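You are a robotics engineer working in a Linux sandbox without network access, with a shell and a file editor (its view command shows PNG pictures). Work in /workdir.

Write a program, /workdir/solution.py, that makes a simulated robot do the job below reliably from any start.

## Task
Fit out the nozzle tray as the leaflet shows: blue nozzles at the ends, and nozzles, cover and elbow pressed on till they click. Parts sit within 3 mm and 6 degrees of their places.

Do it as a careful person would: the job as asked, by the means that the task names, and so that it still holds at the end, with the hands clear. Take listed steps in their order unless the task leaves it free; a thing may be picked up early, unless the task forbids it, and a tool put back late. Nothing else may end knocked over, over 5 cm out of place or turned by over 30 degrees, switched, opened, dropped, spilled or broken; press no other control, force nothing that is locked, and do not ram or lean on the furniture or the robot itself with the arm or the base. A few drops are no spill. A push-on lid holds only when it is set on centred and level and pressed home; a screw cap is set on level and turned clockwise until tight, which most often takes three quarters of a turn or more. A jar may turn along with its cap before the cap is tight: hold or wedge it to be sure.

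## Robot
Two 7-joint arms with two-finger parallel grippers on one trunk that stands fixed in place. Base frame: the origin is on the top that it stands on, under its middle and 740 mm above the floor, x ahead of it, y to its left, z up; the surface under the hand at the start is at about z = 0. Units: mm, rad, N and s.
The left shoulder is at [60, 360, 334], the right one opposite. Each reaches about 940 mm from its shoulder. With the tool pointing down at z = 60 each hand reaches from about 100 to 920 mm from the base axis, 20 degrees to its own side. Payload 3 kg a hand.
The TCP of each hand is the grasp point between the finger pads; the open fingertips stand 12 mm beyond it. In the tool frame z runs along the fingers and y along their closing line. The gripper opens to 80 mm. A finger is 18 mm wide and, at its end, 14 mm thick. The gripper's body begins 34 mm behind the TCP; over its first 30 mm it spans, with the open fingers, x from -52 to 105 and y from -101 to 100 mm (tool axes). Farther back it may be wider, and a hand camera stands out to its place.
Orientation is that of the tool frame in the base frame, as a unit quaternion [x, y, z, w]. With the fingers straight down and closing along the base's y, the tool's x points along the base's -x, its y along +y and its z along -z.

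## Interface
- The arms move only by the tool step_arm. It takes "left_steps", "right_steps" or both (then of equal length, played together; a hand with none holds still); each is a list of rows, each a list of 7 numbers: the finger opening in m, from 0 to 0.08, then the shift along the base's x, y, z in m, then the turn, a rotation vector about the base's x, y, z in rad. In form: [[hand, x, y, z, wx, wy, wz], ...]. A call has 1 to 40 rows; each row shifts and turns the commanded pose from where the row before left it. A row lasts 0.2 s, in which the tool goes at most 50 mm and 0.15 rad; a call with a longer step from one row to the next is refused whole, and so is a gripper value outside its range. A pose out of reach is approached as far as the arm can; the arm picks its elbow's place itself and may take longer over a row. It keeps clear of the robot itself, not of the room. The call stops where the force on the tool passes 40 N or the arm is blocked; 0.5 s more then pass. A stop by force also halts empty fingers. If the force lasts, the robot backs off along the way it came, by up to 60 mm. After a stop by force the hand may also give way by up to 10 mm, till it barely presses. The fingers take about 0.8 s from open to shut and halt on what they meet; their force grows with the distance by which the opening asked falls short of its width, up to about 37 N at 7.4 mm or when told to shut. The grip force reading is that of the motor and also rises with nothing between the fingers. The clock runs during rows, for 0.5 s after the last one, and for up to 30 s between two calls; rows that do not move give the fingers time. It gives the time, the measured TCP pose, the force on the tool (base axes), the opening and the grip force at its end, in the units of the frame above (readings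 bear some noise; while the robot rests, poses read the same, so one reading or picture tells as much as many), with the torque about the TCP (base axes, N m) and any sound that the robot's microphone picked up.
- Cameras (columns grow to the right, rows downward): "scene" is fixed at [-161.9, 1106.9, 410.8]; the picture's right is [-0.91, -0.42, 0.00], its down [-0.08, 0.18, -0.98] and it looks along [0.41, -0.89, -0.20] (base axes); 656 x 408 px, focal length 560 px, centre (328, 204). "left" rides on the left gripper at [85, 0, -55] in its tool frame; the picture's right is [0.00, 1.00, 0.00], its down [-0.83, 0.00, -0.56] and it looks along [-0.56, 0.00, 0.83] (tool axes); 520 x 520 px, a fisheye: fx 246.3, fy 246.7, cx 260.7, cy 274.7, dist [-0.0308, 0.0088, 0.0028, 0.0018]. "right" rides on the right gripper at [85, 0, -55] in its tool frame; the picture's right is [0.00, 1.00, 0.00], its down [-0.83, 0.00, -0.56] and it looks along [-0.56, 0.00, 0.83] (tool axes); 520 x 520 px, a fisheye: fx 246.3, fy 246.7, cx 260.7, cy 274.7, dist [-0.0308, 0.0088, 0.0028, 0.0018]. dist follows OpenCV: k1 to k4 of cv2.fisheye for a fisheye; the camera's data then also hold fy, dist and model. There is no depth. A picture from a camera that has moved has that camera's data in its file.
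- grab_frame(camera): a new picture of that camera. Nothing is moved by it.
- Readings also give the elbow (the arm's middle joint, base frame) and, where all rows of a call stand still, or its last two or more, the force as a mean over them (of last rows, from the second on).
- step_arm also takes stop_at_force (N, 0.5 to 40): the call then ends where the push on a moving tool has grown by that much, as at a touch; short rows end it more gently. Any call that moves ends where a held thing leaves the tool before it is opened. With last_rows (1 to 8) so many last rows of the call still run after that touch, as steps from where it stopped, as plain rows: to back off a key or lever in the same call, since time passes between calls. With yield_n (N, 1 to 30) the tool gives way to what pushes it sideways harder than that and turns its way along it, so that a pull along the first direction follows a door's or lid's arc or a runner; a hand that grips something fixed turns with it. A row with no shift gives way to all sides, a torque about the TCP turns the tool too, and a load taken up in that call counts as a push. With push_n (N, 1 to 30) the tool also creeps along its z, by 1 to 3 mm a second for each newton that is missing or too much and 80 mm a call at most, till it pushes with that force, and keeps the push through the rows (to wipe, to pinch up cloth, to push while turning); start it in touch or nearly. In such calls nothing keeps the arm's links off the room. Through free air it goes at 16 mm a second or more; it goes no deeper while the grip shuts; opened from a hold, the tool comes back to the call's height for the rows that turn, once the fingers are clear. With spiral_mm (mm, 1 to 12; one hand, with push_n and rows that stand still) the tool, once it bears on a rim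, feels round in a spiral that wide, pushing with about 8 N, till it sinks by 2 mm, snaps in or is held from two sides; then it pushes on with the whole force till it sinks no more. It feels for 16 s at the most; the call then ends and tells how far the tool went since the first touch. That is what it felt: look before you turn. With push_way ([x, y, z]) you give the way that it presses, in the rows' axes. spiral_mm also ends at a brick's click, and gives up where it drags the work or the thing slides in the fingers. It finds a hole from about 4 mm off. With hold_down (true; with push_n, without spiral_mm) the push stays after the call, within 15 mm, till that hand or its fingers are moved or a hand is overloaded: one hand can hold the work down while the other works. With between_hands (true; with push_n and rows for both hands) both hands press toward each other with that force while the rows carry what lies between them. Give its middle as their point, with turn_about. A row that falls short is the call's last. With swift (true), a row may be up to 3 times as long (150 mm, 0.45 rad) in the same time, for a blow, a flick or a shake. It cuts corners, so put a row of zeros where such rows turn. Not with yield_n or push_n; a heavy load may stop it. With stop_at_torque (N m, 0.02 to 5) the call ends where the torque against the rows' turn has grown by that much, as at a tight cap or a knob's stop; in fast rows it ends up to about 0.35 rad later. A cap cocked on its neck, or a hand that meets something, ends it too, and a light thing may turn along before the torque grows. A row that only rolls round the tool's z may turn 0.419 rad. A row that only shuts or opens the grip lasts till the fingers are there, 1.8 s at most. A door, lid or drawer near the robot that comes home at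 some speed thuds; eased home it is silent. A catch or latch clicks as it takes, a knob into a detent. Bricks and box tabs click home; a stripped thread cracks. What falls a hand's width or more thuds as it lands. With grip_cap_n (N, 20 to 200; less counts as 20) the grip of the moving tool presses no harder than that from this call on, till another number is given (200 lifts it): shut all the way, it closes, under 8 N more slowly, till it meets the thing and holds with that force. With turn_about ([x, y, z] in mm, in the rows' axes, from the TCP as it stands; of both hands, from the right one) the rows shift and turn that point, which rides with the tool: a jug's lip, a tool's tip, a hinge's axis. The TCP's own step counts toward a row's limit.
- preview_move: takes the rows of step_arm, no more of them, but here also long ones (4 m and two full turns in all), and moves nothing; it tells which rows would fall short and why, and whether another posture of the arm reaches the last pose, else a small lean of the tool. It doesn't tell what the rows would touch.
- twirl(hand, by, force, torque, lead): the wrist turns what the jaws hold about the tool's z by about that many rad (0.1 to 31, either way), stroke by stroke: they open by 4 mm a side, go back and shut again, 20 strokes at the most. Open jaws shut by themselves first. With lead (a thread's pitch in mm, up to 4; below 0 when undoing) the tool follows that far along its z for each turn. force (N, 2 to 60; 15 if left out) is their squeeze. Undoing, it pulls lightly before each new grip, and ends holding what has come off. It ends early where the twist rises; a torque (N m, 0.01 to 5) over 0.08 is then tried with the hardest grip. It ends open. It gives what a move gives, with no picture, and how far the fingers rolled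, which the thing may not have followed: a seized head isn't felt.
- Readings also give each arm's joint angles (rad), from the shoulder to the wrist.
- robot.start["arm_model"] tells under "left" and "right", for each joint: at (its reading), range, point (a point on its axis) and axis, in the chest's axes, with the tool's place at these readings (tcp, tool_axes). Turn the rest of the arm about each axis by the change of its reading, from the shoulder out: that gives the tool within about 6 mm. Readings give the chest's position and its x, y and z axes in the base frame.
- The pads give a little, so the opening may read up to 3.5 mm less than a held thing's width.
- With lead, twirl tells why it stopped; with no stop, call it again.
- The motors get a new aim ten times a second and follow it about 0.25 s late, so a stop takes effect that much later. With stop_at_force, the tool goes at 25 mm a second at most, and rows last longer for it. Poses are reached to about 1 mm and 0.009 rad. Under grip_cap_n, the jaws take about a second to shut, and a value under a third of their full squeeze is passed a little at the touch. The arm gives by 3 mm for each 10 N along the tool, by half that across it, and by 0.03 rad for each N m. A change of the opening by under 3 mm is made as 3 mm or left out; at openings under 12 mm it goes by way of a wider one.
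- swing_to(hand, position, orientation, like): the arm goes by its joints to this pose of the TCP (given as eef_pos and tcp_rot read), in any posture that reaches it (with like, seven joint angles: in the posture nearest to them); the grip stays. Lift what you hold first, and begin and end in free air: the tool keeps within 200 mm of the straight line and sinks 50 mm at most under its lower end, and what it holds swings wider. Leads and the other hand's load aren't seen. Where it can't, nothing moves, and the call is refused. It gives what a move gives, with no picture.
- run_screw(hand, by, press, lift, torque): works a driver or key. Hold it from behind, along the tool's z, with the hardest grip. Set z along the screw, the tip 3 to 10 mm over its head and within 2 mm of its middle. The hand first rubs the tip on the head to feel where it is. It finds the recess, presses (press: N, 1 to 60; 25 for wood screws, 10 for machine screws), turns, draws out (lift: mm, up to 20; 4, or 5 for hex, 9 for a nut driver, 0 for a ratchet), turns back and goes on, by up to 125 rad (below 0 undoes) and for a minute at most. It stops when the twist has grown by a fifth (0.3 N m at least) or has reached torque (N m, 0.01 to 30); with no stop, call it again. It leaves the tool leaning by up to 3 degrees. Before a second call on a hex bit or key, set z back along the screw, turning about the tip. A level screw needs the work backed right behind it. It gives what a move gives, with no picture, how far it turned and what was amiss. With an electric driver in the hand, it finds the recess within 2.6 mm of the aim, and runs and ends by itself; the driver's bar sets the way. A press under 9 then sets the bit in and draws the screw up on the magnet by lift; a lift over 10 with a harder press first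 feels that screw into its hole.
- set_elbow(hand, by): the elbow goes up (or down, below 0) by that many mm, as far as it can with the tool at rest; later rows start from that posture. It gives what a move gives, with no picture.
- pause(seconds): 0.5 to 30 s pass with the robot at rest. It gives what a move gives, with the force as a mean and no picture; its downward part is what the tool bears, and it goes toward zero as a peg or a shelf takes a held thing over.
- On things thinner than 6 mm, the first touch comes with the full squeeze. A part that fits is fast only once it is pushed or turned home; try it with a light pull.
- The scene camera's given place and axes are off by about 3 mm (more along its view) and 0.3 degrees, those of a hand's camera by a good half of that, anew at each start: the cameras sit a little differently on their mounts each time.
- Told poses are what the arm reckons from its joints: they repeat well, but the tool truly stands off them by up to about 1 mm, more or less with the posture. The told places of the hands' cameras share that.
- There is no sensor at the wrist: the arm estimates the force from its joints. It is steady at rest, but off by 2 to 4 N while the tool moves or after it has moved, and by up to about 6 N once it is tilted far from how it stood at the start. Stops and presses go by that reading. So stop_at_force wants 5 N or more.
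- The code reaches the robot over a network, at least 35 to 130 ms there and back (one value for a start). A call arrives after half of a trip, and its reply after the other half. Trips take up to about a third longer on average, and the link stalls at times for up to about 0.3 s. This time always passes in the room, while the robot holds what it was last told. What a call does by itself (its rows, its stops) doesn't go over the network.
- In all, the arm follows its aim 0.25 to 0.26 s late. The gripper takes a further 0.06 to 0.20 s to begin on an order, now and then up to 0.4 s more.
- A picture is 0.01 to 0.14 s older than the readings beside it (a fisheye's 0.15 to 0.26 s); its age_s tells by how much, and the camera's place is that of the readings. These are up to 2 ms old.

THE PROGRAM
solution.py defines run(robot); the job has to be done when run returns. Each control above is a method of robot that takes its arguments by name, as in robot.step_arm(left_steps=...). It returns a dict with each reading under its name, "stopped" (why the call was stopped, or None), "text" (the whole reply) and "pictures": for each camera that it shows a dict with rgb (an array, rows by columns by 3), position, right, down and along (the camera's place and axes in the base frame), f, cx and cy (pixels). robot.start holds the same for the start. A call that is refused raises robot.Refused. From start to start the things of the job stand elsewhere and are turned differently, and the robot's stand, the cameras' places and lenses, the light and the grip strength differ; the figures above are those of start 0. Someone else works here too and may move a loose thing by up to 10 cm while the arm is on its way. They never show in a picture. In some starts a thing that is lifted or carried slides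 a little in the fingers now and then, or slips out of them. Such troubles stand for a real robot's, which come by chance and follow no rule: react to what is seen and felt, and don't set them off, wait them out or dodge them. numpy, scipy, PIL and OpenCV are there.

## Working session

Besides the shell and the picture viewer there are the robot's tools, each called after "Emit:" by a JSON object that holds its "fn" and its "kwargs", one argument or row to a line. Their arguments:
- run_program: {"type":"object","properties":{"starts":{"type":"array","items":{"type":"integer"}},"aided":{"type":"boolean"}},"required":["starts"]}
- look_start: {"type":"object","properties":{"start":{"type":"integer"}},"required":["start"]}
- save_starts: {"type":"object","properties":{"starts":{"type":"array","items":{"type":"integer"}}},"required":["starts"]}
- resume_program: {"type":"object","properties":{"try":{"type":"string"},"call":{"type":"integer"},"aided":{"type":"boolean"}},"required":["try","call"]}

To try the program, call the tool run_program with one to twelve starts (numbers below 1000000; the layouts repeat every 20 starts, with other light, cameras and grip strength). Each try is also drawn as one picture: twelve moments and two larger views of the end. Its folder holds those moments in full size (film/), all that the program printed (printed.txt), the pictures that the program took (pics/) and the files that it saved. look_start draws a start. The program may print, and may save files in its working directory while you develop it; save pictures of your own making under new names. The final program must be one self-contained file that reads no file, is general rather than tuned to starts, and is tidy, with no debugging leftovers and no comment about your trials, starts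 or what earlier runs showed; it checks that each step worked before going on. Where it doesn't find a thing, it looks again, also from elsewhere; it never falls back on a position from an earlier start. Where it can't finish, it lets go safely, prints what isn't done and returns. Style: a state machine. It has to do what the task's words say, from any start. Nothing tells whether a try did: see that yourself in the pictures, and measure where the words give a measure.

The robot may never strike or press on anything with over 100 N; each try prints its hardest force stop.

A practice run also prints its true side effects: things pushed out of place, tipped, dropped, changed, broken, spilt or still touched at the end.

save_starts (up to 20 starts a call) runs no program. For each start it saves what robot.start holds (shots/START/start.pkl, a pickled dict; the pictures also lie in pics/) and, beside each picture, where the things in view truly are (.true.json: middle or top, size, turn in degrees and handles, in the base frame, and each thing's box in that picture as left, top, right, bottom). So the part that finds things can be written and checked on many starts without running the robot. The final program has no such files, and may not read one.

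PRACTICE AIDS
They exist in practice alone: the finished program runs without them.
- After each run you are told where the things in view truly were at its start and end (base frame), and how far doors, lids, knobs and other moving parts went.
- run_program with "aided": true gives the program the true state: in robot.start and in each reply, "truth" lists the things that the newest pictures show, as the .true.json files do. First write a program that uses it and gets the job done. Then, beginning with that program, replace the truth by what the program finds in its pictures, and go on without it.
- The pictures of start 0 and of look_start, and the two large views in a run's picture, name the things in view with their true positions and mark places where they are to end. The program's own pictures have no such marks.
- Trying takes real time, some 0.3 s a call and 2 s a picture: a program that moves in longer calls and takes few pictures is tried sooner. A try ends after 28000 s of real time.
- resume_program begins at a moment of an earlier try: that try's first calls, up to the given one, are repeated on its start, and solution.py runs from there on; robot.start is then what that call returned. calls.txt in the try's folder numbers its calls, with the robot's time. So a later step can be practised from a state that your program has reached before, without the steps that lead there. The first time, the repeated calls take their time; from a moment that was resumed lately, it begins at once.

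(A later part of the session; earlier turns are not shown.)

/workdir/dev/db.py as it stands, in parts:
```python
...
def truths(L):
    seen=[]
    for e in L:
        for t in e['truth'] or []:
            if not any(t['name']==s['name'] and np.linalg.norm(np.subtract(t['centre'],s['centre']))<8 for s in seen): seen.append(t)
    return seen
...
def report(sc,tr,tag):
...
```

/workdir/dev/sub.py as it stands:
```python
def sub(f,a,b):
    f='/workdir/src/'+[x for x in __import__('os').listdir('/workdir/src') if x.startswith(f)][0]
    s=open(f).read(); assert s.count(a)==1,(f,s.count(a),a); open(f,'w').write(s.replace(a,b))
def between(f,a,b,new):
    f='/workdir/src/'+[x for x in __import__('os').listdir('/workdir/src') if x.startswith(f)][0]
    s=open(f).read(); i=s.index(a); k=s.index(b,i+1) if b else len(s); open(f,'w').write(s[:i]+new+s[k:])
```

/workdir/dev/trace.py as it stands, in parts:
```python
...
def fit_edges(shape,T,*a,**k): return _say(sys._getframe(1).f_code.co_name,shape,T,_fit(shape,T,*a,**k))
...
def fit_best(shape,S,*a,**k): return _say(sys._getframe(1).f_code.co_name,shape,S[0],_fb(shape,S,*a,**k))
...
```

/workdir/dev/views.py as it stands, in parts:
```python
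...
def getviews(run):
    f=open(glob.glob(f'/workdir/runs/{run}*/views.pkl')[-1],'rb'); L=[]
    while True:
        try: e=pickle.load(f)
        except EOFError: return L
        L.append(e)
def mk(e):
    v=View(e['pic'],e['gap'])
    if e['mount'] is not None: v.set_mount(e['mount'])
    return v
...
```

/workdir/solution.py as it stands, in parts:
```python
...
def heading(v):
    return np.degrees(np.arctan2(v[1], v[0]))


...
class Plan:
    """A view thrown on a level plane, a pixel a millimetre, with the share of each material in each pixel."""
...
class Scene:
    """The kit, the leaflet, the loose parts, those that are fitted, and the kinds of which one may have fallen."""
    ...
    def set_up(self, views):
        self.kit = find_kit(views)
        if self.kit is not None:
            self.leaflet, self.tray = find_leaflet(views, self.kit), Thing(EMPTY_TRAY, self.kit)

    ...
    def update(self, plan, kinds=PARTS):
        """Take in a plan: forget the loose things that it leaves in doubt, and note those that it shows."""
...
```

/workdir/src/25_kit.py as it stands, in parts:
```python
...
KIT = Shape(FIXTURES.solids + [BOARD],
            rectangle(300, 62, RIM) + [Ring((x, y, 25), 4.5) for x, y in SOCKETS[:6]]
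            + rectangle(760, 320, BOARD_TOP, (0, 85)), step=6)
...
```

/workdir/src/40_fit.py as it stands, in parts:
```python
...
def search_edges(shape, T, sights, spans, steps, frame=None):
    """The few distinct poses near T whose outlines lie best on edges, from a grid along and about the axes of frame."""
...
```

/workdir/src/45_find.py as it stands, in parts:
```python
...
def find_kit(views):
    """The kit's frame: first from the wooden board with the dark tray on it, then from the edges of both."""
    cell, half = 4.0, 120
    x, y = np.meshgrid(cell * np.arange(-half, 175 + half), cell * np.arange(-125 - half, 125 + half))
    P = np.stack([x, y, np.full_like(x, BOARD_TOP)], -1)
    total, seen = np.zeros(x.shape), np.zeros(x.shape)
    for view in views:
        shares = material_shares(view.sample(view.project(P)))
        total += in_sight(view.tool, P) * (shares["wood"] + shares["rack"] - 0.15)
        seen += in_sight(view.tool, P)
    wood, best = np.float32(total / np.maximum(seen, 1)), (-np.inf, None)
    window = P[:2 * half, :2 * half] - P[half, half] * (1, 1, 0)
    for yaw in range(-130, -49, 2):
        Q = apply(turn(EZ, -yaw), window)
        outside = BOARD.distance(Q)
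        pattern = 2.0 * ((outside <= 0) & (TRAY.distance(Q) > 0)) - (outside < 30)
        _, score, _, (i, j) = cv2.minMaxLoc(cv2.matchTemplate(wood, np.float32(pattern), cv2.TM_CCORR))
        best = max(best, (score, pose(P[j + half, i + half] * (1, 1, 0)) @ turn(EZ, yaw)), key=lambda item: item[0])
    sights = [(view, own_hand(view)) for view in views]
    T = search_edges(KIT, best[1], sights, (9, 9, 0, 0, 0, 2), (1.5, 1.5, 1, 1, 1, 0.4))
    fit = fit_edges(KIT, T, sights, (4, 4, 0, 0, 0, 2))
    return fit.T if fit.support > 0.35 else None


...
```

```bash
cd /workdir; sed -n 230,545p src/60_job.py
```

```text
        if plan:
            self.scene.update(plan)
        return self.choose

    def inspect(self):
        """Find the part and its neighbours anew from close by, and settle the grip."""
        arm, old = self.grip.arm, self.part
        viewpoint = self.planner.viewing(arm, old.middle, yaw_of(self.grip.tool), (105, 150, 200), old).pose
        if viewpoint is None:
            return self.approach
        self.travel(arm, viewpoint, 50)
        view = arm.look()
        self.scene.loose.remove(old)
        self.scene.update(Plan(view))
        fresh = [t for t in self.scene.loose if t.kind is old.kind and t.view is view and t.score > SURE - 0.04
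                 and np.linalg.norm(t.middle - old.middle) < 30]
        self.part = min(fresh, key=lambda t: np.linalg.norm(t.middle - old.middle), default=old)
        if not fresh:
            fit = fit_edges(old.kind.shape, old.T, [self.sight(view)], (2, 2, 3, 3, 3, 5))
            if fit.support > 0.65:
                self.part = Thing(old.kind, fit.T, view, fit.support)
                self.scene.note(self.part)
            elif old.score < SURE:
                self.scene.loose = [t for t in self.scene.loose if t.score >= SURE or t.view is not view]
                return self.choose
            else:
                self.lookouts = [old.middle] + LOOKOUTS
                raise Trouble("it is not where it was seen")
        self.grip = self.planner.picking(self.step, self.part, variety=np.clip(self.fumbles - 1, 0, 4))
        if not self.grip.arm:
            return self.choose
        return self.make_room if self.grip.room < CRAMPED else self.approach

    # ---- states: taking

    def make_room(self):
        """Turn first to a neighbour that lies in the fingers' way, if that one is easier to take away."""
        near = [t for t in self.scene.loose
                if t is not self.part and not t.upright and np.linalg.norm(t.middle - self.part.middle) < 45]
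        for thing in near:
            grip = self.planner.picking(self.step, thing)
            if grip.room > self.grip.room + 1:
                self.grip, self.part = grip._replace(makeshift=True), thing
        return self.approach

    def approach(self):
        """Hover over the part, see that it is still there, and correct the grip."""
        arm, part = self.grip.arm, self.part
        self.travel(arm, raised(self.grip.tool, HOVER), self.grip.opening)
        sights = [self.sight(arm.look())]
        spans = (3 + 12 * part.kind.plate, 3, 0, 0, 0, 0)
        starts = search_edges(part.kind.shape, part.T, sights, spans, (1,) * 6, level(part.T))
        fit = fit_best(part.kind.shape, starts, sights, (1.5, 1.5, 0.6, 1, 1, 3))
        if fit.support < 0.42:
            self.scene.loose.remove(part)
            self.lookouts = [part.middle] + LOOKOUTS
            raise Trouble("it is not under the hand")
        moved = fit.T @ inverse(part.T)
        tool = pose(apply(moved, self.grip.tool[:3, 3])) @ turn(EZ, heading(moved[:3, 0])) @ pose(R=self.grip.tool[:3, :3])
        self.grip, part.T = self.grip._replace(tool=tool), fit.T
        return self.pick

    def pick(self):
        arm, tool = self.grip.arm, self.grip.tool
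        arm.move(raised(tool, HOVER - 8))
        short = arm.feel(tool, step=3)
        if short > 3:
            raise Trouble(f"the fingers met something {short:.0f} mm early")
        if short:
            arm.slide([raised(arm.aim, 1.5)])
        self.close_on(arm, self.grip.width, self.part.T)
        self.scene.loose.remove(self.part)
        if not self.draw_up():
            return self.release
        self.check_hold()
        return self.route

    def route(self):
        """The holder fits the part itself, passes it on, or lays it down for a better grip."""
        if self.grip.makeshift or self.setbacks >= 4:
            return self.lay_down
        ways = ((self.planner.fitting(self.step, self.holder, self.hold).cost, self.present),
                (self.planner.taking(self.step, self.holder, self.hold, self.held_gap).cost, self.hand_over),
                (LAY_DOWN_COST + 3, self.lay_down))
        return min(ways, key=lambda way: way[0])[1]

    def hand_over(self):
        giver, kind = self.holder, self.part.kind
        taker = self.planner.other(giver)
        meeting = self.planner.meeting(giver, self.hold)
        grip = self.planner.taking(self.step, giver, self.hold, self.held_gap).pose
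        self.travel(giver, upright(meeting))
        giver.move(meeting)
        self.check_hold()
        T = giver.measured @ self.hold
        ready = T @ grip @ shift(z=-100)
        taker.swing(raised(ready, 120), ELBOW_OUT + [-2.8 if abs(yaw_of(ready)) > 90 else 0.35])
        taker.go(taker.line(ready) + taker.line(T @ grip @ shift(z=-32), 30, ready), kind.top[1] + 16)
        view = taker.look()
        sights = [(view, own_hand(view) + [(hand_shape(giver.gap), meeting)])]
        starts = search_edges(kind.shape, T, sights, (6, 2, 5, 0, 15, 0), (1.5, 1, 1.25, 1, 5, 1), meeting)
        fit = fit_best(kind.shape, starts, sights, (2, 1.5, 2, 6, 3, 1.5), meeting, (5, 3, 2, 1.5))
        self.check_hold()
        if fit.support < 0.35:
            raise Trouble("it is not made out in the other hand")
        taker.move(fit.T @ grip @ shift(z=-20))
        if taker.feel(fit.T @ grip, step=3) > 2:
            raise Trouble("the taking hand met something early")
        self.close_on(taker, kind.top[1], fit.T)
        giver.grip(giver.gap + 12)
        giver.move(giver.aim @ shift(z=-80), step=20)
        self.send_home(giver)
        taker.move(upright(taker.aim))
        taker.raise_elbow()
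        self.check_hold()
        return self.route

    def lay_down(self):
        arm = self.holder
        T = self.planner.laying(self.part, arm, self.hold).pose
        if T is None:
            raise Trouble("there is no free place for it")
        tool = T @ inverse(self.hold)
        self.travel(arm, raised(tool, 15))
        self.check_hold()
        arm.feel(raised(tool, -1))
        self.let_go()
        arm.move(raised(arm.aim, 30), step=10)
        self.scene.loose.append(Thing(self.part.kind, T, self.part.view))
        self.fumbles += 1
        return self.choose

    # ---- states: fitting

    def present(self):
        """Bring the part over its seat, measuring both on the way down."""
        arm = self.holder
        self.seat, self.seat_turn = self.scene.seat(self.step), self.planner.fitting(self.step, arm, self.hold).pose
        above = at_height(self.seat_tool(), TRAVEL_HEIGHT + 12 * self.setbacks)
        aside = pose(-(35, 10)[self.setbacks % 2] * unit(above[:3, 0] * (1, 1, 0))) @ above
        self.travel(arm, aside if arm.reaches(aside) else above)
        views = []
        for last in (False, True):
            self.check_hold()
            views.append(arm.look())
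            self.find_in_hand(views[-1])
            self.find_seat(views)
            if not last:
                goal = raised(self.seat_tool(), self.step.depth + 8)
                over = at_height(goal, arm.aim[2, 3])
                arm.go(arm.line(over) + arm.line(goal, 10, over))
        return self.slip_in if self.part.kind.plate else self.insert

    def slip_in(self):
        """Dip a far corner of a plate into the tray, slide it up to the end wall, and lower the rest after it."""
        arm, corner = self.holder, np.array([146, 27, self.part.kind.points[:, 2].min()])
        far = turn(EZ, 0 if self.seat[:3, 1] @ self.scene.kit[:3, 1] > 0 else 180)
        path, start = [], arm.aim
        for along, aside, sunk, pitch, roll in WAYS_IN[self.part.kind]:
            tilted = pose(corner) @ turn(EY, pitch) @ turn(EX, -roll) @ pose(-corner)
            move = far @ shift(along, aside, self.step.depth - sunk) @ tilted @ far
            goal = self.seat @ move @ inverse(self.seat) @ self.seat_tool()
            path += arm.line(goal, 2, start) + [goal]
            start = goal
        arm.slide(path, stop_at_force=15)
        return self.insert

    def insert(self):
        """Lower the part toward its seat till it touches; after a miss, the next try is a little aside."""
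        arm, step, tool = self.holder, self.step, self.seat_tool()
        if not step.kind.plate:
            tool = tool @ shift(*ASIDE[self.misses % len(ASIDE)])
            arm.move(raised(tool, step.depth + 4))
        short = arm.feel(raised(tool, -1), step=1.5) - 1
        self.check_hold()
        if short > step.depth + 3:
            raise Trouble(f"it has met something {short:.0f} mm above its seat")
        return self.wring if short > (3 if step.clicks else 1) and not step.kind.plate else self.push_home

    def wring(self):
        """Work in a part that is tight, or that sticks on the rim, by turning it to and fro; it may turn in the grip."""
        arm, step, home = self.holder, self.step, self.seat_tool()[2, 3]
        if step.clicks:
            arm.push(16, home + 3.5, WRING, skid=1.4)
        else:
            arm.push(25, home - 0.3, WRING, skid=2)
        self.check_hold()
        self.find_in_hand(arm.look())
        if len(step.kind.turns) == 1:
            arm.slide(arm.line(pose(arm.aim[:3, 3], self.seat_tool()[:3, :3])))
        return self.push_home

    def push_home(self):
        """Push a part that has gone in till it clicks."""
        arm, step = self.holder, self.step
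        if step.clicks and not self.clicked and self.offset[2] < step.caught + 3:
            arm.push(23, self.seat_tool()[2, 3] - 3, skid=1.4)
            if not self.clicked:
                self.find_in_hand(arm.look())
        self.check_hold()
        high, beside = self.offset[2], np.hypot(*self.offset[:2])
        if not self.clicked and (high > step.caught or beside > 4):
            self.misses += 1
            raise Trouble(f"it has landed {high:.0f} mm above its seat and {beside:.0f} mm beside it")
        return self.release

    def release(self):
        """Let go of a part that is fast in the tray."""
        seated = self.offset[2] < 2 and not self.step.clicks
        self.part.T = self.seat @ self.seat_turn
        self.scene.fitted.append(self.part)
        self.fitter = arm = self.let_go()
        arm.move(raised(arm.aim, 24), step=6)
        return self.check_tray if seated else self.press

    def press(self):
        """Press the part level, and home if it has not clicked yet, with the shut fingertips."""
        arm = self.fitter
        top = apply(self.part.T, (0, 0, self.part.kind.points[:, 2].max()))
        tool = pointing_down(top + TIP * EZ, yaw_of(arm.aim))
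        arm.move(raised(tool, 14), 0)
        arm.feel(raised(tool, -3), step=1.5)
        if not self.clicked:
            arm.push(34, tool[2, 3] - 3)
        arm.push(14, tool[2, 3] - 3)
        arm.move(raised(tool, 14))
        return self.check_tray

    def check_tray(self):
        """See that the light tray still stands between its clamps; a doubt is tested from higher up."""
        arm = self.fitter
        for rise in (0, 45):
            arm.move(raised(self.checkpoint(), rise), 50)
            self.high_end = self.lifted_end(arm.look())
            if not self.high_end:
                return self.check
        return self.reseat

    def reseat(self):
        """One end of the tray hangs on its clamp: take the tray by its sides and slide it up to the other clamp."""
        arm, back = self.fitter, self.fitter.aim
        tool, slid = self.planner.tray_grip(arm), 0
        self.travel(arm, raised(tool, 45), 80)
        if arm.feel(tool, step=3) < 3:
            arm.grip(0)
            slid = 15 - arm.feel(pose(-15 * self.high_end * self.scene.kit[:3, 0]) @ tool, force=10, step=1)
            arm.grip(80)
        self.travel(arm, back)
        return self.check_tray if slid > 2.5 else self.check

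    def check(self):
        """See that the part sits in its seat."""
        arm, step, seat = self.fitter, self.step, self.part.T
        arm.move(self.checkpoint())
        sights = [self.sight(arm.look(), self.part)]
        starts = search_edges(step.kind.shape, seat, sights, (2, 2, 0, 0, 0, 0), (1,) * 6)
        fit = fit_best(step.kind.shape, starts, sights, (1.5, 1.5, 1, 1, 1, 5))
        seen = fit.support > 0.4 and rows_between(seat, fit.T, 4) < 1
        if not seen and not self.clicked:
            self.scene.fitted.remove(self.part)
            self.scene.note(Thing(step.kind, fit.T, sights[0][0]))
            raise Trouble("it does not sit in its seat")
        if step.clicks and not (seen and self.clicked):
            print(f"The {step.kind.name} was not both heard to click and seen in its seat.")
        self.part.T = level((fit.T if seen else seat) @ inverse(self.seat_turn))
        self.steps.pop(0)
        self.begin_step()
        return self.choose

    # ---- states: troubles and the end

    def recover(self):
        """Get the hands into free air, then go on with what is still held or look for the part again."""
        lost = self.holder is not None and not self.holding()
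        if lost:
            self.lookouts, self.holder = [self.holder.aim[:3, 3]] + LOOKOUTS, None
        self.fumbles += not lost and self.holder is None
        self.scene.fallen.add(self.step.kind)
        for arm in self.arms:
            if arm is not self.holder and not arm.at_home:
                arm.grip(max(arm.opening, arm.gap + RELEASE))
                with suppress(Trouble):
                    arm.move(arm.aim @ shift(z=-45), step=10)
        if self.scene.kit is None:
            return self.survey
        if self.holder:
            self.setbacks += 1
            return self.route if self.draw_up() else self.release
        if self.part in self.scene.fitted:
            return self.press if self.step.clicks and not self.clicked else self.check
        return self.search if lost else self.choose

    def finish(self):
        """Set down what is still held, take the hands clear, and tell how far the job got."""
        for action in (self.set_down, lambda: self.send_home(self.left), lambda: self.send_home(self.right)):
            try:
                action()
            except (Trouble, self.robot.Refused) as trouble:
                print(f"At the end: {trouble}")
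        left = ", ".join(step.kind.name for step in self.steps)
        print(f"Not done: {left}" if left else "The tray is fitted out.")

    def set_down(self):
        """Lay down what is held; failing that, let it go where it touches ground."""
        with suppress(Trouble):
            if self.holding() and self.draw_up():
                self.part.T = self.holder.aim @ self.hold
                self.lay_down()
        if self.holding():
            self.holder.feel(at_height(self.holder.aim, TIP))
            arm = self.let_go()
            arm.move(raised(arm.aim, 30), step=10)


def run(robot):
    Job(robot).run()
```

```bash
cd /workdir; cat > /tmp/ed.py <<'EOF'
from sub import *
sub('45_', '''    T = search_edges(KIT, best[1], sights, (9, 9, 0, 0, 0, 2), (1.5, 1.5, 1, 1, 1, 0.4))
    fit = fit_edges(KIT, T, sights, (4, 4, 0, 0, 0, 2))
''', '''    starts = search_edges(KIT, best[1], sights, (9, 9, 0, 0, 0, 2), (1.5, 1.5, 1, 1, 1, 0.4))
    fit = fit_best(KIT, starts, sights, (4, 4, 0, 0, 0, 2), reaches=(5, 3, 2, 1.5))
''')
EOF
cd dev; PYTHONPATH=. python /tmp/ed.py; cd ..; cat dev/build.sh; cat dev/inject.py; cat dev/trace.py; cat dev/tplan.py; cat dev/snap.py; ls; ls dev
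```

```text
#!/bin/bash
# usage: build.sh [extra files...]  -> solution.py
cd /workdir; cat src/*.py "$@" > solution.py; python -m py_compile solution.py

# dev only: let go of carried things at random, to practise the recovery
_RNG=[None]; _fol2=Arm.follow; _DROPPED={}
P_DROP={'plate':0.35,'small':0.22}
def follow2(self,path,opening=None,**o):
    j=_JOB[0]
    if _RNG[0] is None: _RNG[0]=np.random.default_rng(int(abs(self.robot.start['left_eef_pos'][0]*10+self.robot.start['right_eef_pos'][1]*1000))+SEED)
    if j and j.holder is self and len(path)>3 and not o and opening is None and sys._getframe(2).f_code.co_name=='go' and sys._getframe(3).f_code.co_name=='travel':
        k=j.part.kind
        if _RNG[0].random()<P_DROP['plate' if k.plate else 'small'] and _DROPPED.get(len(j.steps),0)<1:
            _DROPPED[len(j.steps)]=1
            n=int(_RNG[0].integers(1,len(path)-1)); _fol2(self,path[:n]+[path[n-1]]); tp('   INJECT drop',k.name,self.aim[:3,3].round())
            _fol2(self,[self.aim],self.gap+12); r=_fol2(self,[raised(self.aim,1)],0); r['halted']='injected drop'; return r
    return _fol2(self,path,opening,**o)
Arm.follow=follow2
SEED=0
_ph=Job.push_home; _FAST=set()
def push_home(self):
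    r=_ph(self)
    if not self.part.kind.plate and len(self.steps) not in _FAST and _RNG[0].random()<0.2:
        _FAST.add(len(self.steps)); tp('   INJECT fast'); raise Trouble('injected: fast')
    return r
Job.push_home=push_home


# ======== dev tracing
import pickle, time, sys
_LOG=[]; _OUT=open('trace.txt','w'); _TRUTH=[None]; _JOB=[None]
def tp(*a): print(*a,file=_OUT,flush=True)
def _f(T):
    return f"{np.round(T[:3,3],1)} r{np.round(np.degrees(Rotation.from_matrix(T[:3,:3]).as_rotvec()),1)}"
def _wrap_state(name):
    f=getattr(Job,name)
    def g(self):
        t=time.process_time(); tp(f"== {name} [{self.steps[0].kind.name if self.steps else ''}] t={self.left.readings['time_s']} call={_CALLS[0]}")
        _snap(self,name)
        if self.left.readings['time_s']>2200 and name not in('finish','lay_down'): print('WATCHDOG'); return None
        try: r=f(self)
        except Exception as e: tp('   !!',type(e).__name__,e); raise
        finally: _dump()
        if name in('choose','inspect','make_room') and self.grip and self.grip.arm and self.part:
            g_=self.grip; tp(f"   part {self.part.middle.round(1)} up={self.part.upright} sc={self.part.score:.2f} grip {g_.arm.side} cost {g_.cost:.1f}{' M'*g_.makeshift} w{g_.width:.1f} o{g_.opening:.0f} at {g_.tool[:3,3].round(1)} yaw {yaw_of(g_.tool):.0f} lean {angle(g_.tool[:3,2],-EZ):.0f} room {self.scene.room(g_.tool,g_.opening):.1f} cpu {time.process_time()-t:.1f}")
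        return r
    g.__name__=name; setattr(Job,name,g)
for _n in 'survey choose search inspect make_room approach pick route hand_over lay_down present slip_in insert wring push_home release press check_tray reseat check recover finish'.split(): _wrap_state(_n)
_CALLS=[0]; _SAVED=[0]
def _dump():
    with open('views.pkl','ab') as f:
        while _LOG: pickle.dump(_LOG.pop(0),f)
_take=Arm.take
def take(self,reply):
    v=_take(self,reply); v.index=_SAVED[0]; _SAVED[0]+=1; j=_JOB[0]
    _LOG.append(dict(side=self.side,pic=reply['pictures'][self.side],gap=self.gap,mount=self.mount,truth=reply.get('truth'),label=sys._getframe(2).f_code.co_name,
        hold=None if not j or j.holder is None else j.hold.copy(),part=None if not j or not j.part else (j.part.kind.name,j.part.T.copy()),
        kit=j and j.scene.kit,leaflet=j and j.scene.leaflet,tray=j and j.scene.tray and j.scene.tray.T,loose=j and [(t.kind.name,t.T,t.score) for t in j.scene.loose],fitted=j and [(t.kind.name,t.T) for t in j.scene.fitted]))
    _TRUTH[0]=reply.get('truth'); tp(f"   view {v.index} {self.side} {_LOG[-1]['label']} tool {v.tool[:3,3].round(1)} aimerr {(v.tool-self.aim)[:3,3].round(1) if hasattr(self,'aim') else ''}")
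    return v
Arm.take=take
_fit=fit_edges
_NM={id(NOZZLE):'drip',id(CONE):'cone',id(ELBOW):'elbow',id(LINER):'liner',id(COVER):'cover',id(EMPTY_TRAY.shape):'nozzle tray'}
def _say(who,shape,T,r):
    if who not in('best_fit','calibrate_mount','<listcomp>','fit_best'):
        s=''
        if _TRUTH[0] and id(shape) in _NM:
            P=shape.surface(10); c=apply(r.T,(P.min(0)+P.max(0))/2); c=c if shape is not ELBOW else apply(r.T,(10,0,6))
            ts=[t for t in _TRUTH[0] if _NM[id(shape)] in t['name']]
            if ts:
                t=min(ts,key=lambda t:np.linalg.norm(c-t['centre'])); s=f" ERR {(c-t['centre']).round(1)} tilt {angle(r.T[:3,2],EZ):.1f}/{t['tilt']} yaw {heading(r.T[:3,0]):.1f}/{t['yaw']}"
        tp(f"   fit {who} {_NM.get(id(shape))} sup {r.support:.2f} at {r.T[:3,3].round(1)} d {(r.T-T)[:3,3].round(1)}{s}")
    return r
def fit_edges(shape,T,*a,**k): return _say(sys._getframe(1).f_code.co_name,shape,T,_fit(shape,T,*a,**k))
_fb=fit_best
def fit_best(shape,S,*a,**k): return _say(sys._getframe(1).f_code.co_name,shape,S[0],_fb(shape,S,*a,**k))
_fih=Job.find_in_hand
def find_in_hand(self,view):
    old=self.hold; _fih(self,view); d=self.hold@inverse(old); tp('   hold',self.hold[:3,3].round(1),'change',(self.hold-old)[:3,3].round(1),np.degrees(rotation_between(old,self.hold)).round(1))
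Job.find_in_hand=find_in_hand
_follow=Arm.follow
def follow(self,path,opening=None,**o):
    r=_follow(self,path,opening,**o); who=sys._getframe(1).f_code.co_name; who=sys._getframe(2).f_code.co_name if who=='follow2' else who
    if who=='slide': tp(f"   joints {self.side} {self.aim[:3,3].round(0)} yaw {yaw_of(self.aim):.0f} lean {angle(self.aim[:3,2],-EZ):.0f} {np.round(r[self.side+'_joint angles'],1)}")
    if who!='slide' or r['halted'] or r.get('heard'):
        tp(f"   {who} {self.side} {o or ''} at {self.measured[:3,3].round(1)} goal {path[-1][:3,3].round(1)} F {r[self.side+'_ft_force']} gap {self.gap} {r.get('heard') or ''} {(r['halted'] or '').split('hand): ')[-1][:50]}", [l for l in r['text'].splitlines() if 'first touch' in l] if 'spiral_mm' in o else '')
    return r
Arm.follow=follow
_swing=Arm.swing
def swing(self,goal,like=None):
    b=np.round(self.readings[self.side+'_joint angles'],1); _swing(self,goal,like); tp(f"   swing {self.side} {b} -> {np.round(self.readings[self.side+'_joint angles'],1)} err {(self.measured-goal)[:3,3].round(1)}")
Arm.swing=swing
class _Counting:
    def __init__(s,r): s.r=r; s.start=r.start; s.Refused=r.Refused
    def __getattr__(s,n):
        _CALLS[0]+=1; return getattr(s.r,n)
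import io,base64,types
_FIXED=list(PARTS)+[EMPTY_TRAY]+list(STEPS)
class _P(pickle.Pickler):
    def persistent_id(s,o):
        for i,x in enumerate(_FIXED):
            if o is x: return str(i)
        if isinstance(o,_Counting): return 'robot'
        if isinstance(o,dict) and 'rgb' in o: return 'none'
        if isinstance(o,np.ndarray) and o.size>100000: return 'none'
        if isinstance(o,type) and globals().get(o.__name__) is o and o.__module__==__name__: return 'c'+o.__name__
def _snap(j,name):
    b=io.BytesIO(); _P(b).dump((name,j,_SAVED[0]))
    with open('snaps.txt','a') as f: print(_CALLS[0],name,base64.b64encode(b.getvalue()).decode(),file=f)
RESUME=None
Rod.fillet=0.0
def run(robot):
    global MOST_TROUBLES; MOST_TROUBLES=DEV_TROUBLES
    np.set_printoptions(suppress=True); r=_Counting(robot)
    if RESUME:
        class U(pickle.Unpickler):
            def persistent_load(s,i): return r if i=='robot' else None if i=='none' else globals()[i[1:]] if i[0]=='c' else _FIXED[int(i)]
        name,j,_SAVED[0]=U(io.BytesIO(base64.b64decode(RESUME[1]))).load(); _CALLS[0]=RESUME[0]; _SAVED[0]=0
        for k,v in vars(Job(r) if 0 else j).items(): pass
        _JOB[0]=j; first=getattr(j,name)
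        if 'experiment' in globals(): experiment(j); _dump(); return
        real=j.survey; j.survey=lambda:(j.__dict__.pop('survey'),first)[1]
    else: j=Job(r)
    _JOB[0]=j; j.run(); _dump(); tp('END',j.left.readings['time_s'],[s.kind.name for s in j.steps])
DEV_TROUBLES=9
from db import *
for s in map(int,sys.argv[1:]):
    sc=scene_of(entries(s)[-1],.6); pl=Planner(sc,[FA('left'),FA('right')]); print('start',s)
    for st in STEPS:
        t0=time.time(); ch=[(pl.picking(st,t),t) for t in sc.loose if t.kind is st.kind]
        if not ch: print('  none seen',st.kind.name); continue
        g,t=min(ch,key=lambda x:x[0].cost); dt=time.time()-t0
        if g.arm is None: print('  NONE',st.kind.name); continue
        h=inverse(g.tool)@t.T; a,b=pl.fitting(st,g.arm,h),pl.taking(st,g.arm,h,g.width); room=sc.room(g.tool,g.opening); sc.loose.remove(t); x=''
        if min(a.cost,b.cost)>10 or g.makeshift: t0=time.time(); c=pl.laying(t,g.arm,h); x=f'lay {c.cost:.1f} {c.pose[:3,3].round()} {time.time()-t0:.1f}s'
        elif a.cost<b.cost: x=f'yaw {yaw_of(sc.seat(st)@a.pose@inverse(h)):.0f}'
        if room<3 or g.cost>6: print(f"  {'M' if g.makeshift else ' '} {st.kind.name[:5]} {t.middle.round()} ax {heading(t.T[:3,2]):.0f} {g.arm.side[0]} c{g.cost:.1f} w{g.width:.1f} o{g.opening:.0f} z{g.tool[2,3]-24:.1f} yaw {yaw_of(g.tool):.0f} lean {angle(g.tool[:3,2],-EZ):.0f} room {room:.1f} fit {a.cost:.1f} take {b.cost:.1f} {dt:.1f}s {x}")
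        sc.fitted.append(Thing(st.kind,sc.seat(st)))
from lib import *
import io,base64
_FIXED=list(PARTS)+[EMPTY_TRAY]+list(STEPS)
def snap(run,call,state=''):
    for l in open(glob.glob(f'/workdir/runs/{run}*/snaps.txt')[-1]):
        c,s,b=l.split()
        if int(c)==call and s.startswith(state):
            class U(pickle.Unpickler):
                def persistent_load(s,i): return None if i in('robot','none') else globals()[i[1:]] if i[0]=='c' else _FIXED[int(i)]
                def find_class(s,m,n): return globals()[n] if n in globals() and not m.startswith(('numpy','builtins','collections')) else super().find_class(m,n)
            return U(io.BytesIO(base64.b64decode(b))).load()[1]
__pycache__
dev
lay.py
pics
runs
shots
solution.py
src
start0
v
base.py
build.sh
cls.py
col.py
collect.py
db.py
dims.py
dims2.py
e0.py
e1.py
inject.py
kin.py
lib.py
maps.py
only_ce.py
only_survey.py
resume.sh
sheet.py
show.py
snap.py
stat.py
sub.py
t1.py
t10.py
t11.py
t12.py
t13.py
t2.py
t20.py
t21.py
t3.py
t4.py
t5.py
t6.py
t7.py
t8.py
t9.py
tcal.py
tcal2.py
telbow.py
tfind.py
thand.py
tik.py
tik2.py
tkit.py
top.py
tplan.py
tplate.py
tr.sh
trace.py
ttray.py
views.py
vis.py
wrist.py
z1.py
z2.py
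zoom.py
```

```bash
cd /workdir; cat dev/lib.py dev/db.py dev/tkit.py dev/tr.sh; python -m pyflakes --version; python -m pylint --version; ls runs | tail -12
```

```text
import glob,pickle,json,os,sys
_ns=globals()
for _f in sorted(glob.glob('/workdir/src/*.py')):
    exec(compile(open(_f).read(),_f,'exec'),_ns)
from vis import load,save,bright
from views import *
import time
NM={'tray liner':'liner','tray cover':'cover','splash cone':'cone','feed elbow':'elbow','blue drip nozzle':'blue nozzle','white drip nozzle':'white nozzle'}
class FA(Arm):
    def __init__(s,side):
        s.side=side; s.sign=1 if side=='left' else -1; s.shoulder=np.array([60.,s.sign*360,334]); s.unreached=[]
def centre(t):
    P=t.kind.points; return apply(t.T,(P.min(0)+P.max(0))/2)
def entries(s): return getviews(f'03[56]_start{s}')
def truths(L):
    seen=[]
    for e in L:
        for t in e['truth'] or []:
            if not any(t['name']==s['name'] and np.linalg.norm(np.subtract(t['centre'],s['centre']))<8 for s in seen): seen.append(t)
    return seen
def scene_of(e,least=0):
    sc=Scene(); sc.kit,sc.leaflet=e['kit'],e['leaflet']; sc.tray=Thing(EMPTY_TRAY,e['tray'])
    sc.loose=[Thing(KINDS[n],T,None,x) for n,T,x in e['loose'] if x>least]; sc.fitted=[Thing(KINDS[n],T) for n,T in e['fitted']]; return sc
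def report(sc,tr,tag):
    out=[]; used=set()
    for t in tr:
        if t['name'] in NM:
            c=[x for x in sc.loose if x.kind.name==NM[t['name']] and np.linalg.norm(centre(x)-t['centre'])<15]
            used|=set(map(id,c))
            if not c: out.append('MISS '+t['name']+str(t['centre'])); continue
            x=c[0]; e=centre(x)-t['centre']; tilt=angle(x.T[:3,2],EZ)
            bad=np.abs(e).max()>3.5 or abs(tilt-t['tilt'])>15
            out.append(f"{'BAD ' if bad else ''}{x.kind.name[:2]} {x.score:.2f}"+(f" {e.round(1)} tilt {tilt:.0f}" if bad else ''))
    for x in sc.loose:
        if id(x) not in used: out.append(f'FALSE {x.kind.name} {centre(x).round()} {x.score:.2f}')
    print(tag,'; '.join(out))
if __name__=='__main__':
    for s in range(40,60):
        L=entries(s); report(scene_of(L[-1]),truths(L),s)
from views import *
import time
_fit=fit_edges
def fit_edges(*a,**k):
    r=_fit(*a,**k)
    if a[0] is KIT: print('  d',(r.T-a[1])[:2,3].round(1),'sup',round(r.support,2),end=' ')
    return r
import lib; lib.fit_edges=fit_edges
for r in sys.argv[1:]:
    V=[mk(e) for e in getviews(r)[2:6]] if '_' in r else [e['view'] for e in getlog(int(r))[2:6]]
    t=time.time(); K=find_kit(V); print(r,K[:2,3].round(1),round(heading(K[:3,0]),1),round(time.time()-t,1))
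#!/bin/bash
# usage: tr.sh RUN [from-pattern]  short trace
grep -v "   slide .* gap [0-9.]* *$\|   joints\|view \|== route\|   grip \|   hold" /workdir/runs/$1*/trace.txt | sed 's/{.stop_at_force.: [0-9]*}//; s/the force on the tool changed by as much as was as/TOUCH/; s/  */ /g; s/\[ /[/g' | cut -c1-190
047_start24
047_start27
047_start58
048_start23
049_start25
049_start26
049_start30
049_start31
050_start25
050_start30
050_start31
050_start32
python3.13: No module named pyflakes
python3.13: No module named pylint
```

```bash
cd /workdir/dev; cat > tsmoke.py <<'EOF'
from db import *
for r in sys.argv[1:]:
    L=getviews(r); V=[mk(e) for e in L[2:6]]; t=time.time()
    sc=Scene(); sc.set_up(V)
    for v in V: sc.update(Plan(v))
    print(r,sc.kit[:2,3].round(1),round(heading(sc.kit[:3,0]),1),round(time.time()-t,1))
    report(sc,truths(L[:6]),r)
EOF
python tsmoke.py 049_start25 049_start26 049_start30 049_start31 050_start32
cat > lint.py <<'EOF'
import ast,sys,builtins,re
src=open('/workdir/solution.py').read(); tree=ast.parse(src)
defined=set(dir(builtins)); loads={}
for n in ast.walk(tree):
    if isinstance(n,(ast.FunctionDef,ast.ClassDef)): defined.add(n.name)
    elif isinstance(n,ast.arg): defined.add(n.arg)
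    elif isinstance(n,ast.alias): defined.add(n.asname or n.name)
    elif isinstance(n,ast.ExceptHandler) and n.name: defined.add(n.name)
    elif isinstance(n,ast.Name):
        if isinstance(n.ctx,ast.Load): loads[n.id]=loads.get(n.id,0)+1
        else: defined.add(n.id)
attrs={n.attr for n in ast.walk(tree) if isinstance(n,ast.Attribute) and isinstance(n.ctx,ast.Load)}
print('undefined',[k for k in loads if k not in defined])
print('unused',[k for k in defined-set(dir(builtins)) if k not in loads and k not in attrs])
print('unused attrs',{n.attr for n in ast.walk(tree) if isinstance(n,ast.Attribute) and isinstance(n.ctx,ast.Store)}-attrs)
print('long',[(i+1,len(l)) for i,l in enumerate(src.splitlines()) if len(l)>120])
EOF
cd ..; dev/build.sh; python dev/lint.py
```

```text
049_start25 [ 250.3 -110.6] -89.8 23.9
049_start25 li 0.80; co 0.90; wh 0.85; wh 0.85; bl 0.76; wh 0.78; wh 0.82; bl 0.77; co 0.84; el 0.74; FALSE cover [403. 556.  16.] 0.63
049_start26 [249.5  -8.9] -90.2 24.9
049_start26 li 0.81; co 0.89; wh 0.83; wh 0.75; bl 0.74; wh 0.81; wh 0.79; bl 0.81; co 0.88; el 0.77; FALSE white nozzle [ 515. -186.    8.] 0.51
049_start30 [ 250.2 -111.2] -89.7 21.4
049_start30 BAD li 0.85 [ 1.3 -0.8 -3.5] tilt 1; co 0.89; wh 0.87; wh 0.86; bl 0.81; wh 0.83; wh 0.83; bl 0.86; co 0.84; el 0.74; FALSE white nozzle [532.  18.   8.] 0.54
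049_start31 [ 249.6 -111.3] -89.9 23.5
049_start31 li 0.83; co 0.87; BAD wh 0.84 [  1.4   6.5 -12. ] tilt 90; wh 0.82; bl 0.77; wh 0.86; wh 0.76; bl 0.76; co 0.85; el 0.73; FALSE white nozzle [526.   5.   8.] 0.53
050_start32 [ 250.7 -110.4] -89.9 22.2
050_start32 BAD li 0.83 [ 4.5 -1.3 -3. ] tilt 2; co 0.87; wh 0.90; wh 0.86; bl 0.74; wh 0.78; wh 0.77; bl 0.78; co 0.86; el 0.79; FALSE white nozzle [ 524. -136.    8.] 0.48
undefined []
unused ['_', '__init__']
unused attrs set()
long [(404, 122), (1020, 122), (1079, 121), (1352, 127), (1354, 121), (1631, 123), (1753, 121)]
```

```bash
cd /workdir; dev/build.sh dev/trace.py dev/inject.py
```

```text
(no output)
```

Emit:
{"fn": "run_program", "kwargs": {
  "starts": [25,30,31,32],
  "aided": true
}}

```text
start 25: the program ran to its end; ended at 999 s after 542 calls; force stops 0; side effects: none; picture: runs/051_start25/film.png
truly, at the start (base frame, mm): tray liner middle [440.0, 80.0, 30.0], turned -90.0 degrees; splash cone middle [375.0, -191.0, 23.0], turned 151.0 degrees; white drip nozzle middle [340.0, 200.0, 28.0], turned -90.0 degrees; white drip nozzle middle [340.0, 112.0, 28.0], turned -90.0 degrees; blue drip nozzle middle [311.0, 153.0, 20.0], turned -114.0 degrees; white drip nozzle middle [377.0, 56.0, 20.0], turned 145.0 degrees; white drip nozzle middle [366.0, -45.0, 20.0], turned -143.0 degrees; blue drip nozzle middle [381.0, -5.0, 20.0], turned -73.0 degrees; tray cover middle [440.0, -300.0, 25.0], turned -90.0 degrees; feed elbow middle [362.0, -434.0, 20.0], turned -114.0 degrees; tray leaflet middle [622.0, -52.0, 133.0], turned -93.0 degrees; tray kit board middle [335.0, -110.0, 16.0], turned -90.0 degrees; nozzle tray middle [250.0, -110.0, 35.0], turned -90.0 degrees
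truly, at the end (base frame, mm): tray cover middle [250.0, -111.0, 65.0], turned -90.0 degrees; feed elbow middle [250.0, -121.0, 83.0], turned -90.0 degrees
white nozzle: injected: fast
white nozzle: it has landed 9 mm above its seat and 0 mm beside it
white nozzle: injected: fast
solution.py:905: RuntimeWarning: Mean of empty slice.
  doubtful = old.score < SURE or like[plan.silhouette(kind.shape, old.T)].mean() < 0.2
  ret = ret.dtype.type(ret / rcount)
white nozzle: the left arm was halted: injected drop
cover: the left arm was halted: injected drop
elbow: the right arm was halted: injected drop
The tray is fitted out.

start 30: the program ran to its end; ended at 1102 s after 569 calls; force stops 0; side effects: none; picture: runs/051_start30/film.png
truly, at the start (base frame, mm): tray liner middle [440.0, 80.0, 30.0], turned -90.0 degrees; splash cone middle [350.0, -168.0, 23.0], turned 67.0 degrees; white drip nozzle middle [370.0, 236.0, 20.0], turned 87.0 degrees; white drip nozzle middle [384.0, 130.0, 20.0], turned 31.0 degrees; blue drip nozzle middle [309.0, 174.0, 20.0], turned 126.0 degrees; white drip nozzle middle [362.0, 56.0, 20.0], turned 103.0 degrees; white drip nozzle middle [347.0, -91.0, 20.0], turned 129.0 degrees; blue drip nozzle middle [375.0, -4.0, 20.0], turned 65.0 degrees; tray cover middle [440.0, -300.0, 25.0], turned -90.0 degrees; feed elbow middle [374.0, -339.0, 20.0], turned -8.0 degrees; tray leaflet middle [628.0, -130.0, 133.0], turned -89.0 degrees; tray kit board middle [335.0, -110.0, 16.0], turned -90.0 degrees; nozzle tray middle [250.0, -110.0, 35.0], turned -90.0 degrees
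truly, at the end (base frame, mm): tray cover middle [251.0, -111.0, 65.0], turned -90.0 degrees; feed elbow middle [251.0, -121.0, 83.0], turned -90.0 degrees
liner: the left arm was halted: injected drop
white nozzle: injected: fast
blue nozzle: the right arm was halted: injected drop
blue nozzle: injected: fast
blue nozzle: the right arm was halted: injected drop
cone: the left arm was halted: injected drop
The tray is fitted out.

start 31: the program ran to its end; ended at 1257 s after 636 calls; force stops 0; side effects: none; picture: runs/051_start31/film.png
truly, at the start (base frame, mm): tray liner middle [440.0, 80.0, 30.0], turned -90.0 degrees; splash cone middle [325.0, -142.0, 23.0], turned -173.0 degrees; white drip nozzle middle [334.0, 240.0, 20.0], turned 160.0 degrees; white drip nozzle middle [340.0, 112.0, 28.0], turned -90.0 degrees; blue drip nozzle middle [315.0, 184.0, 20.0], turned 51.0 degrees; white drip nozzle middle [340.0, 68.0, 28.0], turned -90.0 degrees; white drip nozzle middle [343.0, -89.0, 20.0], turned -87.0 degrees; blue drip nozzle middle [336.0, -61.0, 20.0], turned -38.0 degrees; tray cover middle [440.0, -300.0, 25.0], turned -90.0 degrees; feed elbow middle [370.0, -404.0, 20.0], turned 52.0 degrees; tray leaflet middle [615.0, -155.0, 133.0], turned -91.0 degrees; tray kit board middle [335.0, -110.0, 16.0], turned -90.0 degrees
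truly, at the end (base frame, mm): tray cover middle [251.0, -111.0, 65.0], turned -90.0 degrees; feed elbow middle [250.0, -121.0, 83.0], turned -91.0 degrees
white nozzle: the right arm was halted: injected drop
white nozzle: the left arm was halted: injected drop
solution.py:905: RuntimeWarning: Mean of empty slice.
  doubtful = old.score < SURE or like[plan.silhouette(kind.shape, old.T)].mean() < 0.2
  ret = ret.dtype.type(ret / rcount)
white nozzle: injected: fast
white nozzle: the left arm was halted: injected drop
white nozzle: injected: fast
blue nozzle: the right arm was halted: stopped in row 10 (right hand): the held thing left the tool; the commanded pose is now the measured one
cover: the left arm was halted: injected drop
elbow: the left arm was halted: injected drop
The tray is fitted out.

start 32: the program ran to its end; ended at 203 s after 71 calls; force stops 0; side effects: none; picture: runs/051_start32/film.png
truly, at the start (base frame, mm): tray liner middle [440.0, 80.0, 30.0], turned -90.0 degrees; splash cone middle [326.0, -263.0, 23.0], turned 93.0 degrees; white drip nozzle middle [340.0, 200.0, 28.0], turned -90.0 degrees; white drip nozzle middle [340.0, 112.0, 28.0], turned -90.0 degrees; blue drip nozzle middle [369.0, 171.0, 20.0], turned -178.0 degrees; white drip nozzle middle [365.0, 67.0, 20.0], turned -120.0 degrees; white drip nozzle middle [380.0, -2.0, 20.0], turned -63.0 degrees; blue drip nozzle middle [340.0, 24.0, 28.0], turned -90.0 degrees; tray cover middle [440.0, -300.0, 25.0], turned -90.0 degrees; feed elbow middle [337.0, -445.0, 20.0], turned -121.0 degrees; tray leaflet middle [615.0, -104.0, 133.0], turned -91.0 degrees; tray kit board middle [335.0, -110.0, 16.0], turned -90.0 degrees; nozzle tray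 middle [250.0, -110.0, 35.0], turned -90.0 degrees
truly, at the end (base frame, mm): tray liner middle [336.0, 8.0, 56.0], turned -161.0 degrees; splash cone middle [326.0, -263.0, 23.0], turned 93.0 degrees; white drip nozzle middle [340.0, 200.0, 28.0], turned -90.0 degrees; white drip nozzle middle [340.0, 112.0, 28.0], turned -90.0 degrees; blue drip nozzle middle [369.0, 172.0, 20.0], turned 92.0 degrees; white drip nozzle middle [378.0, -3.0, 20.0], turned -152.0 degrees; tray cover middle [440.0, -300.0, 25.0], turned -90.0 degrees; feed elbow middle [337.0, -445.0, 20.0], turned -121.0 degrees
liner: the left arm was halted: injected drop
solution.py:905: RuntimeWarning: Mean of empty slice.
  doubtful = old.score < SURE or like[plan.silhouette(kind.shape, old.T)].mean() < 0.2
  ret = ret.dtype.type(ret / rcount)
No liner is to be seen within reach.
Not done: liner, white nozzle, white nozzle, white nozzle, white nozzle, blue nozzle, blue nozzle, cone, cover, elbow
```

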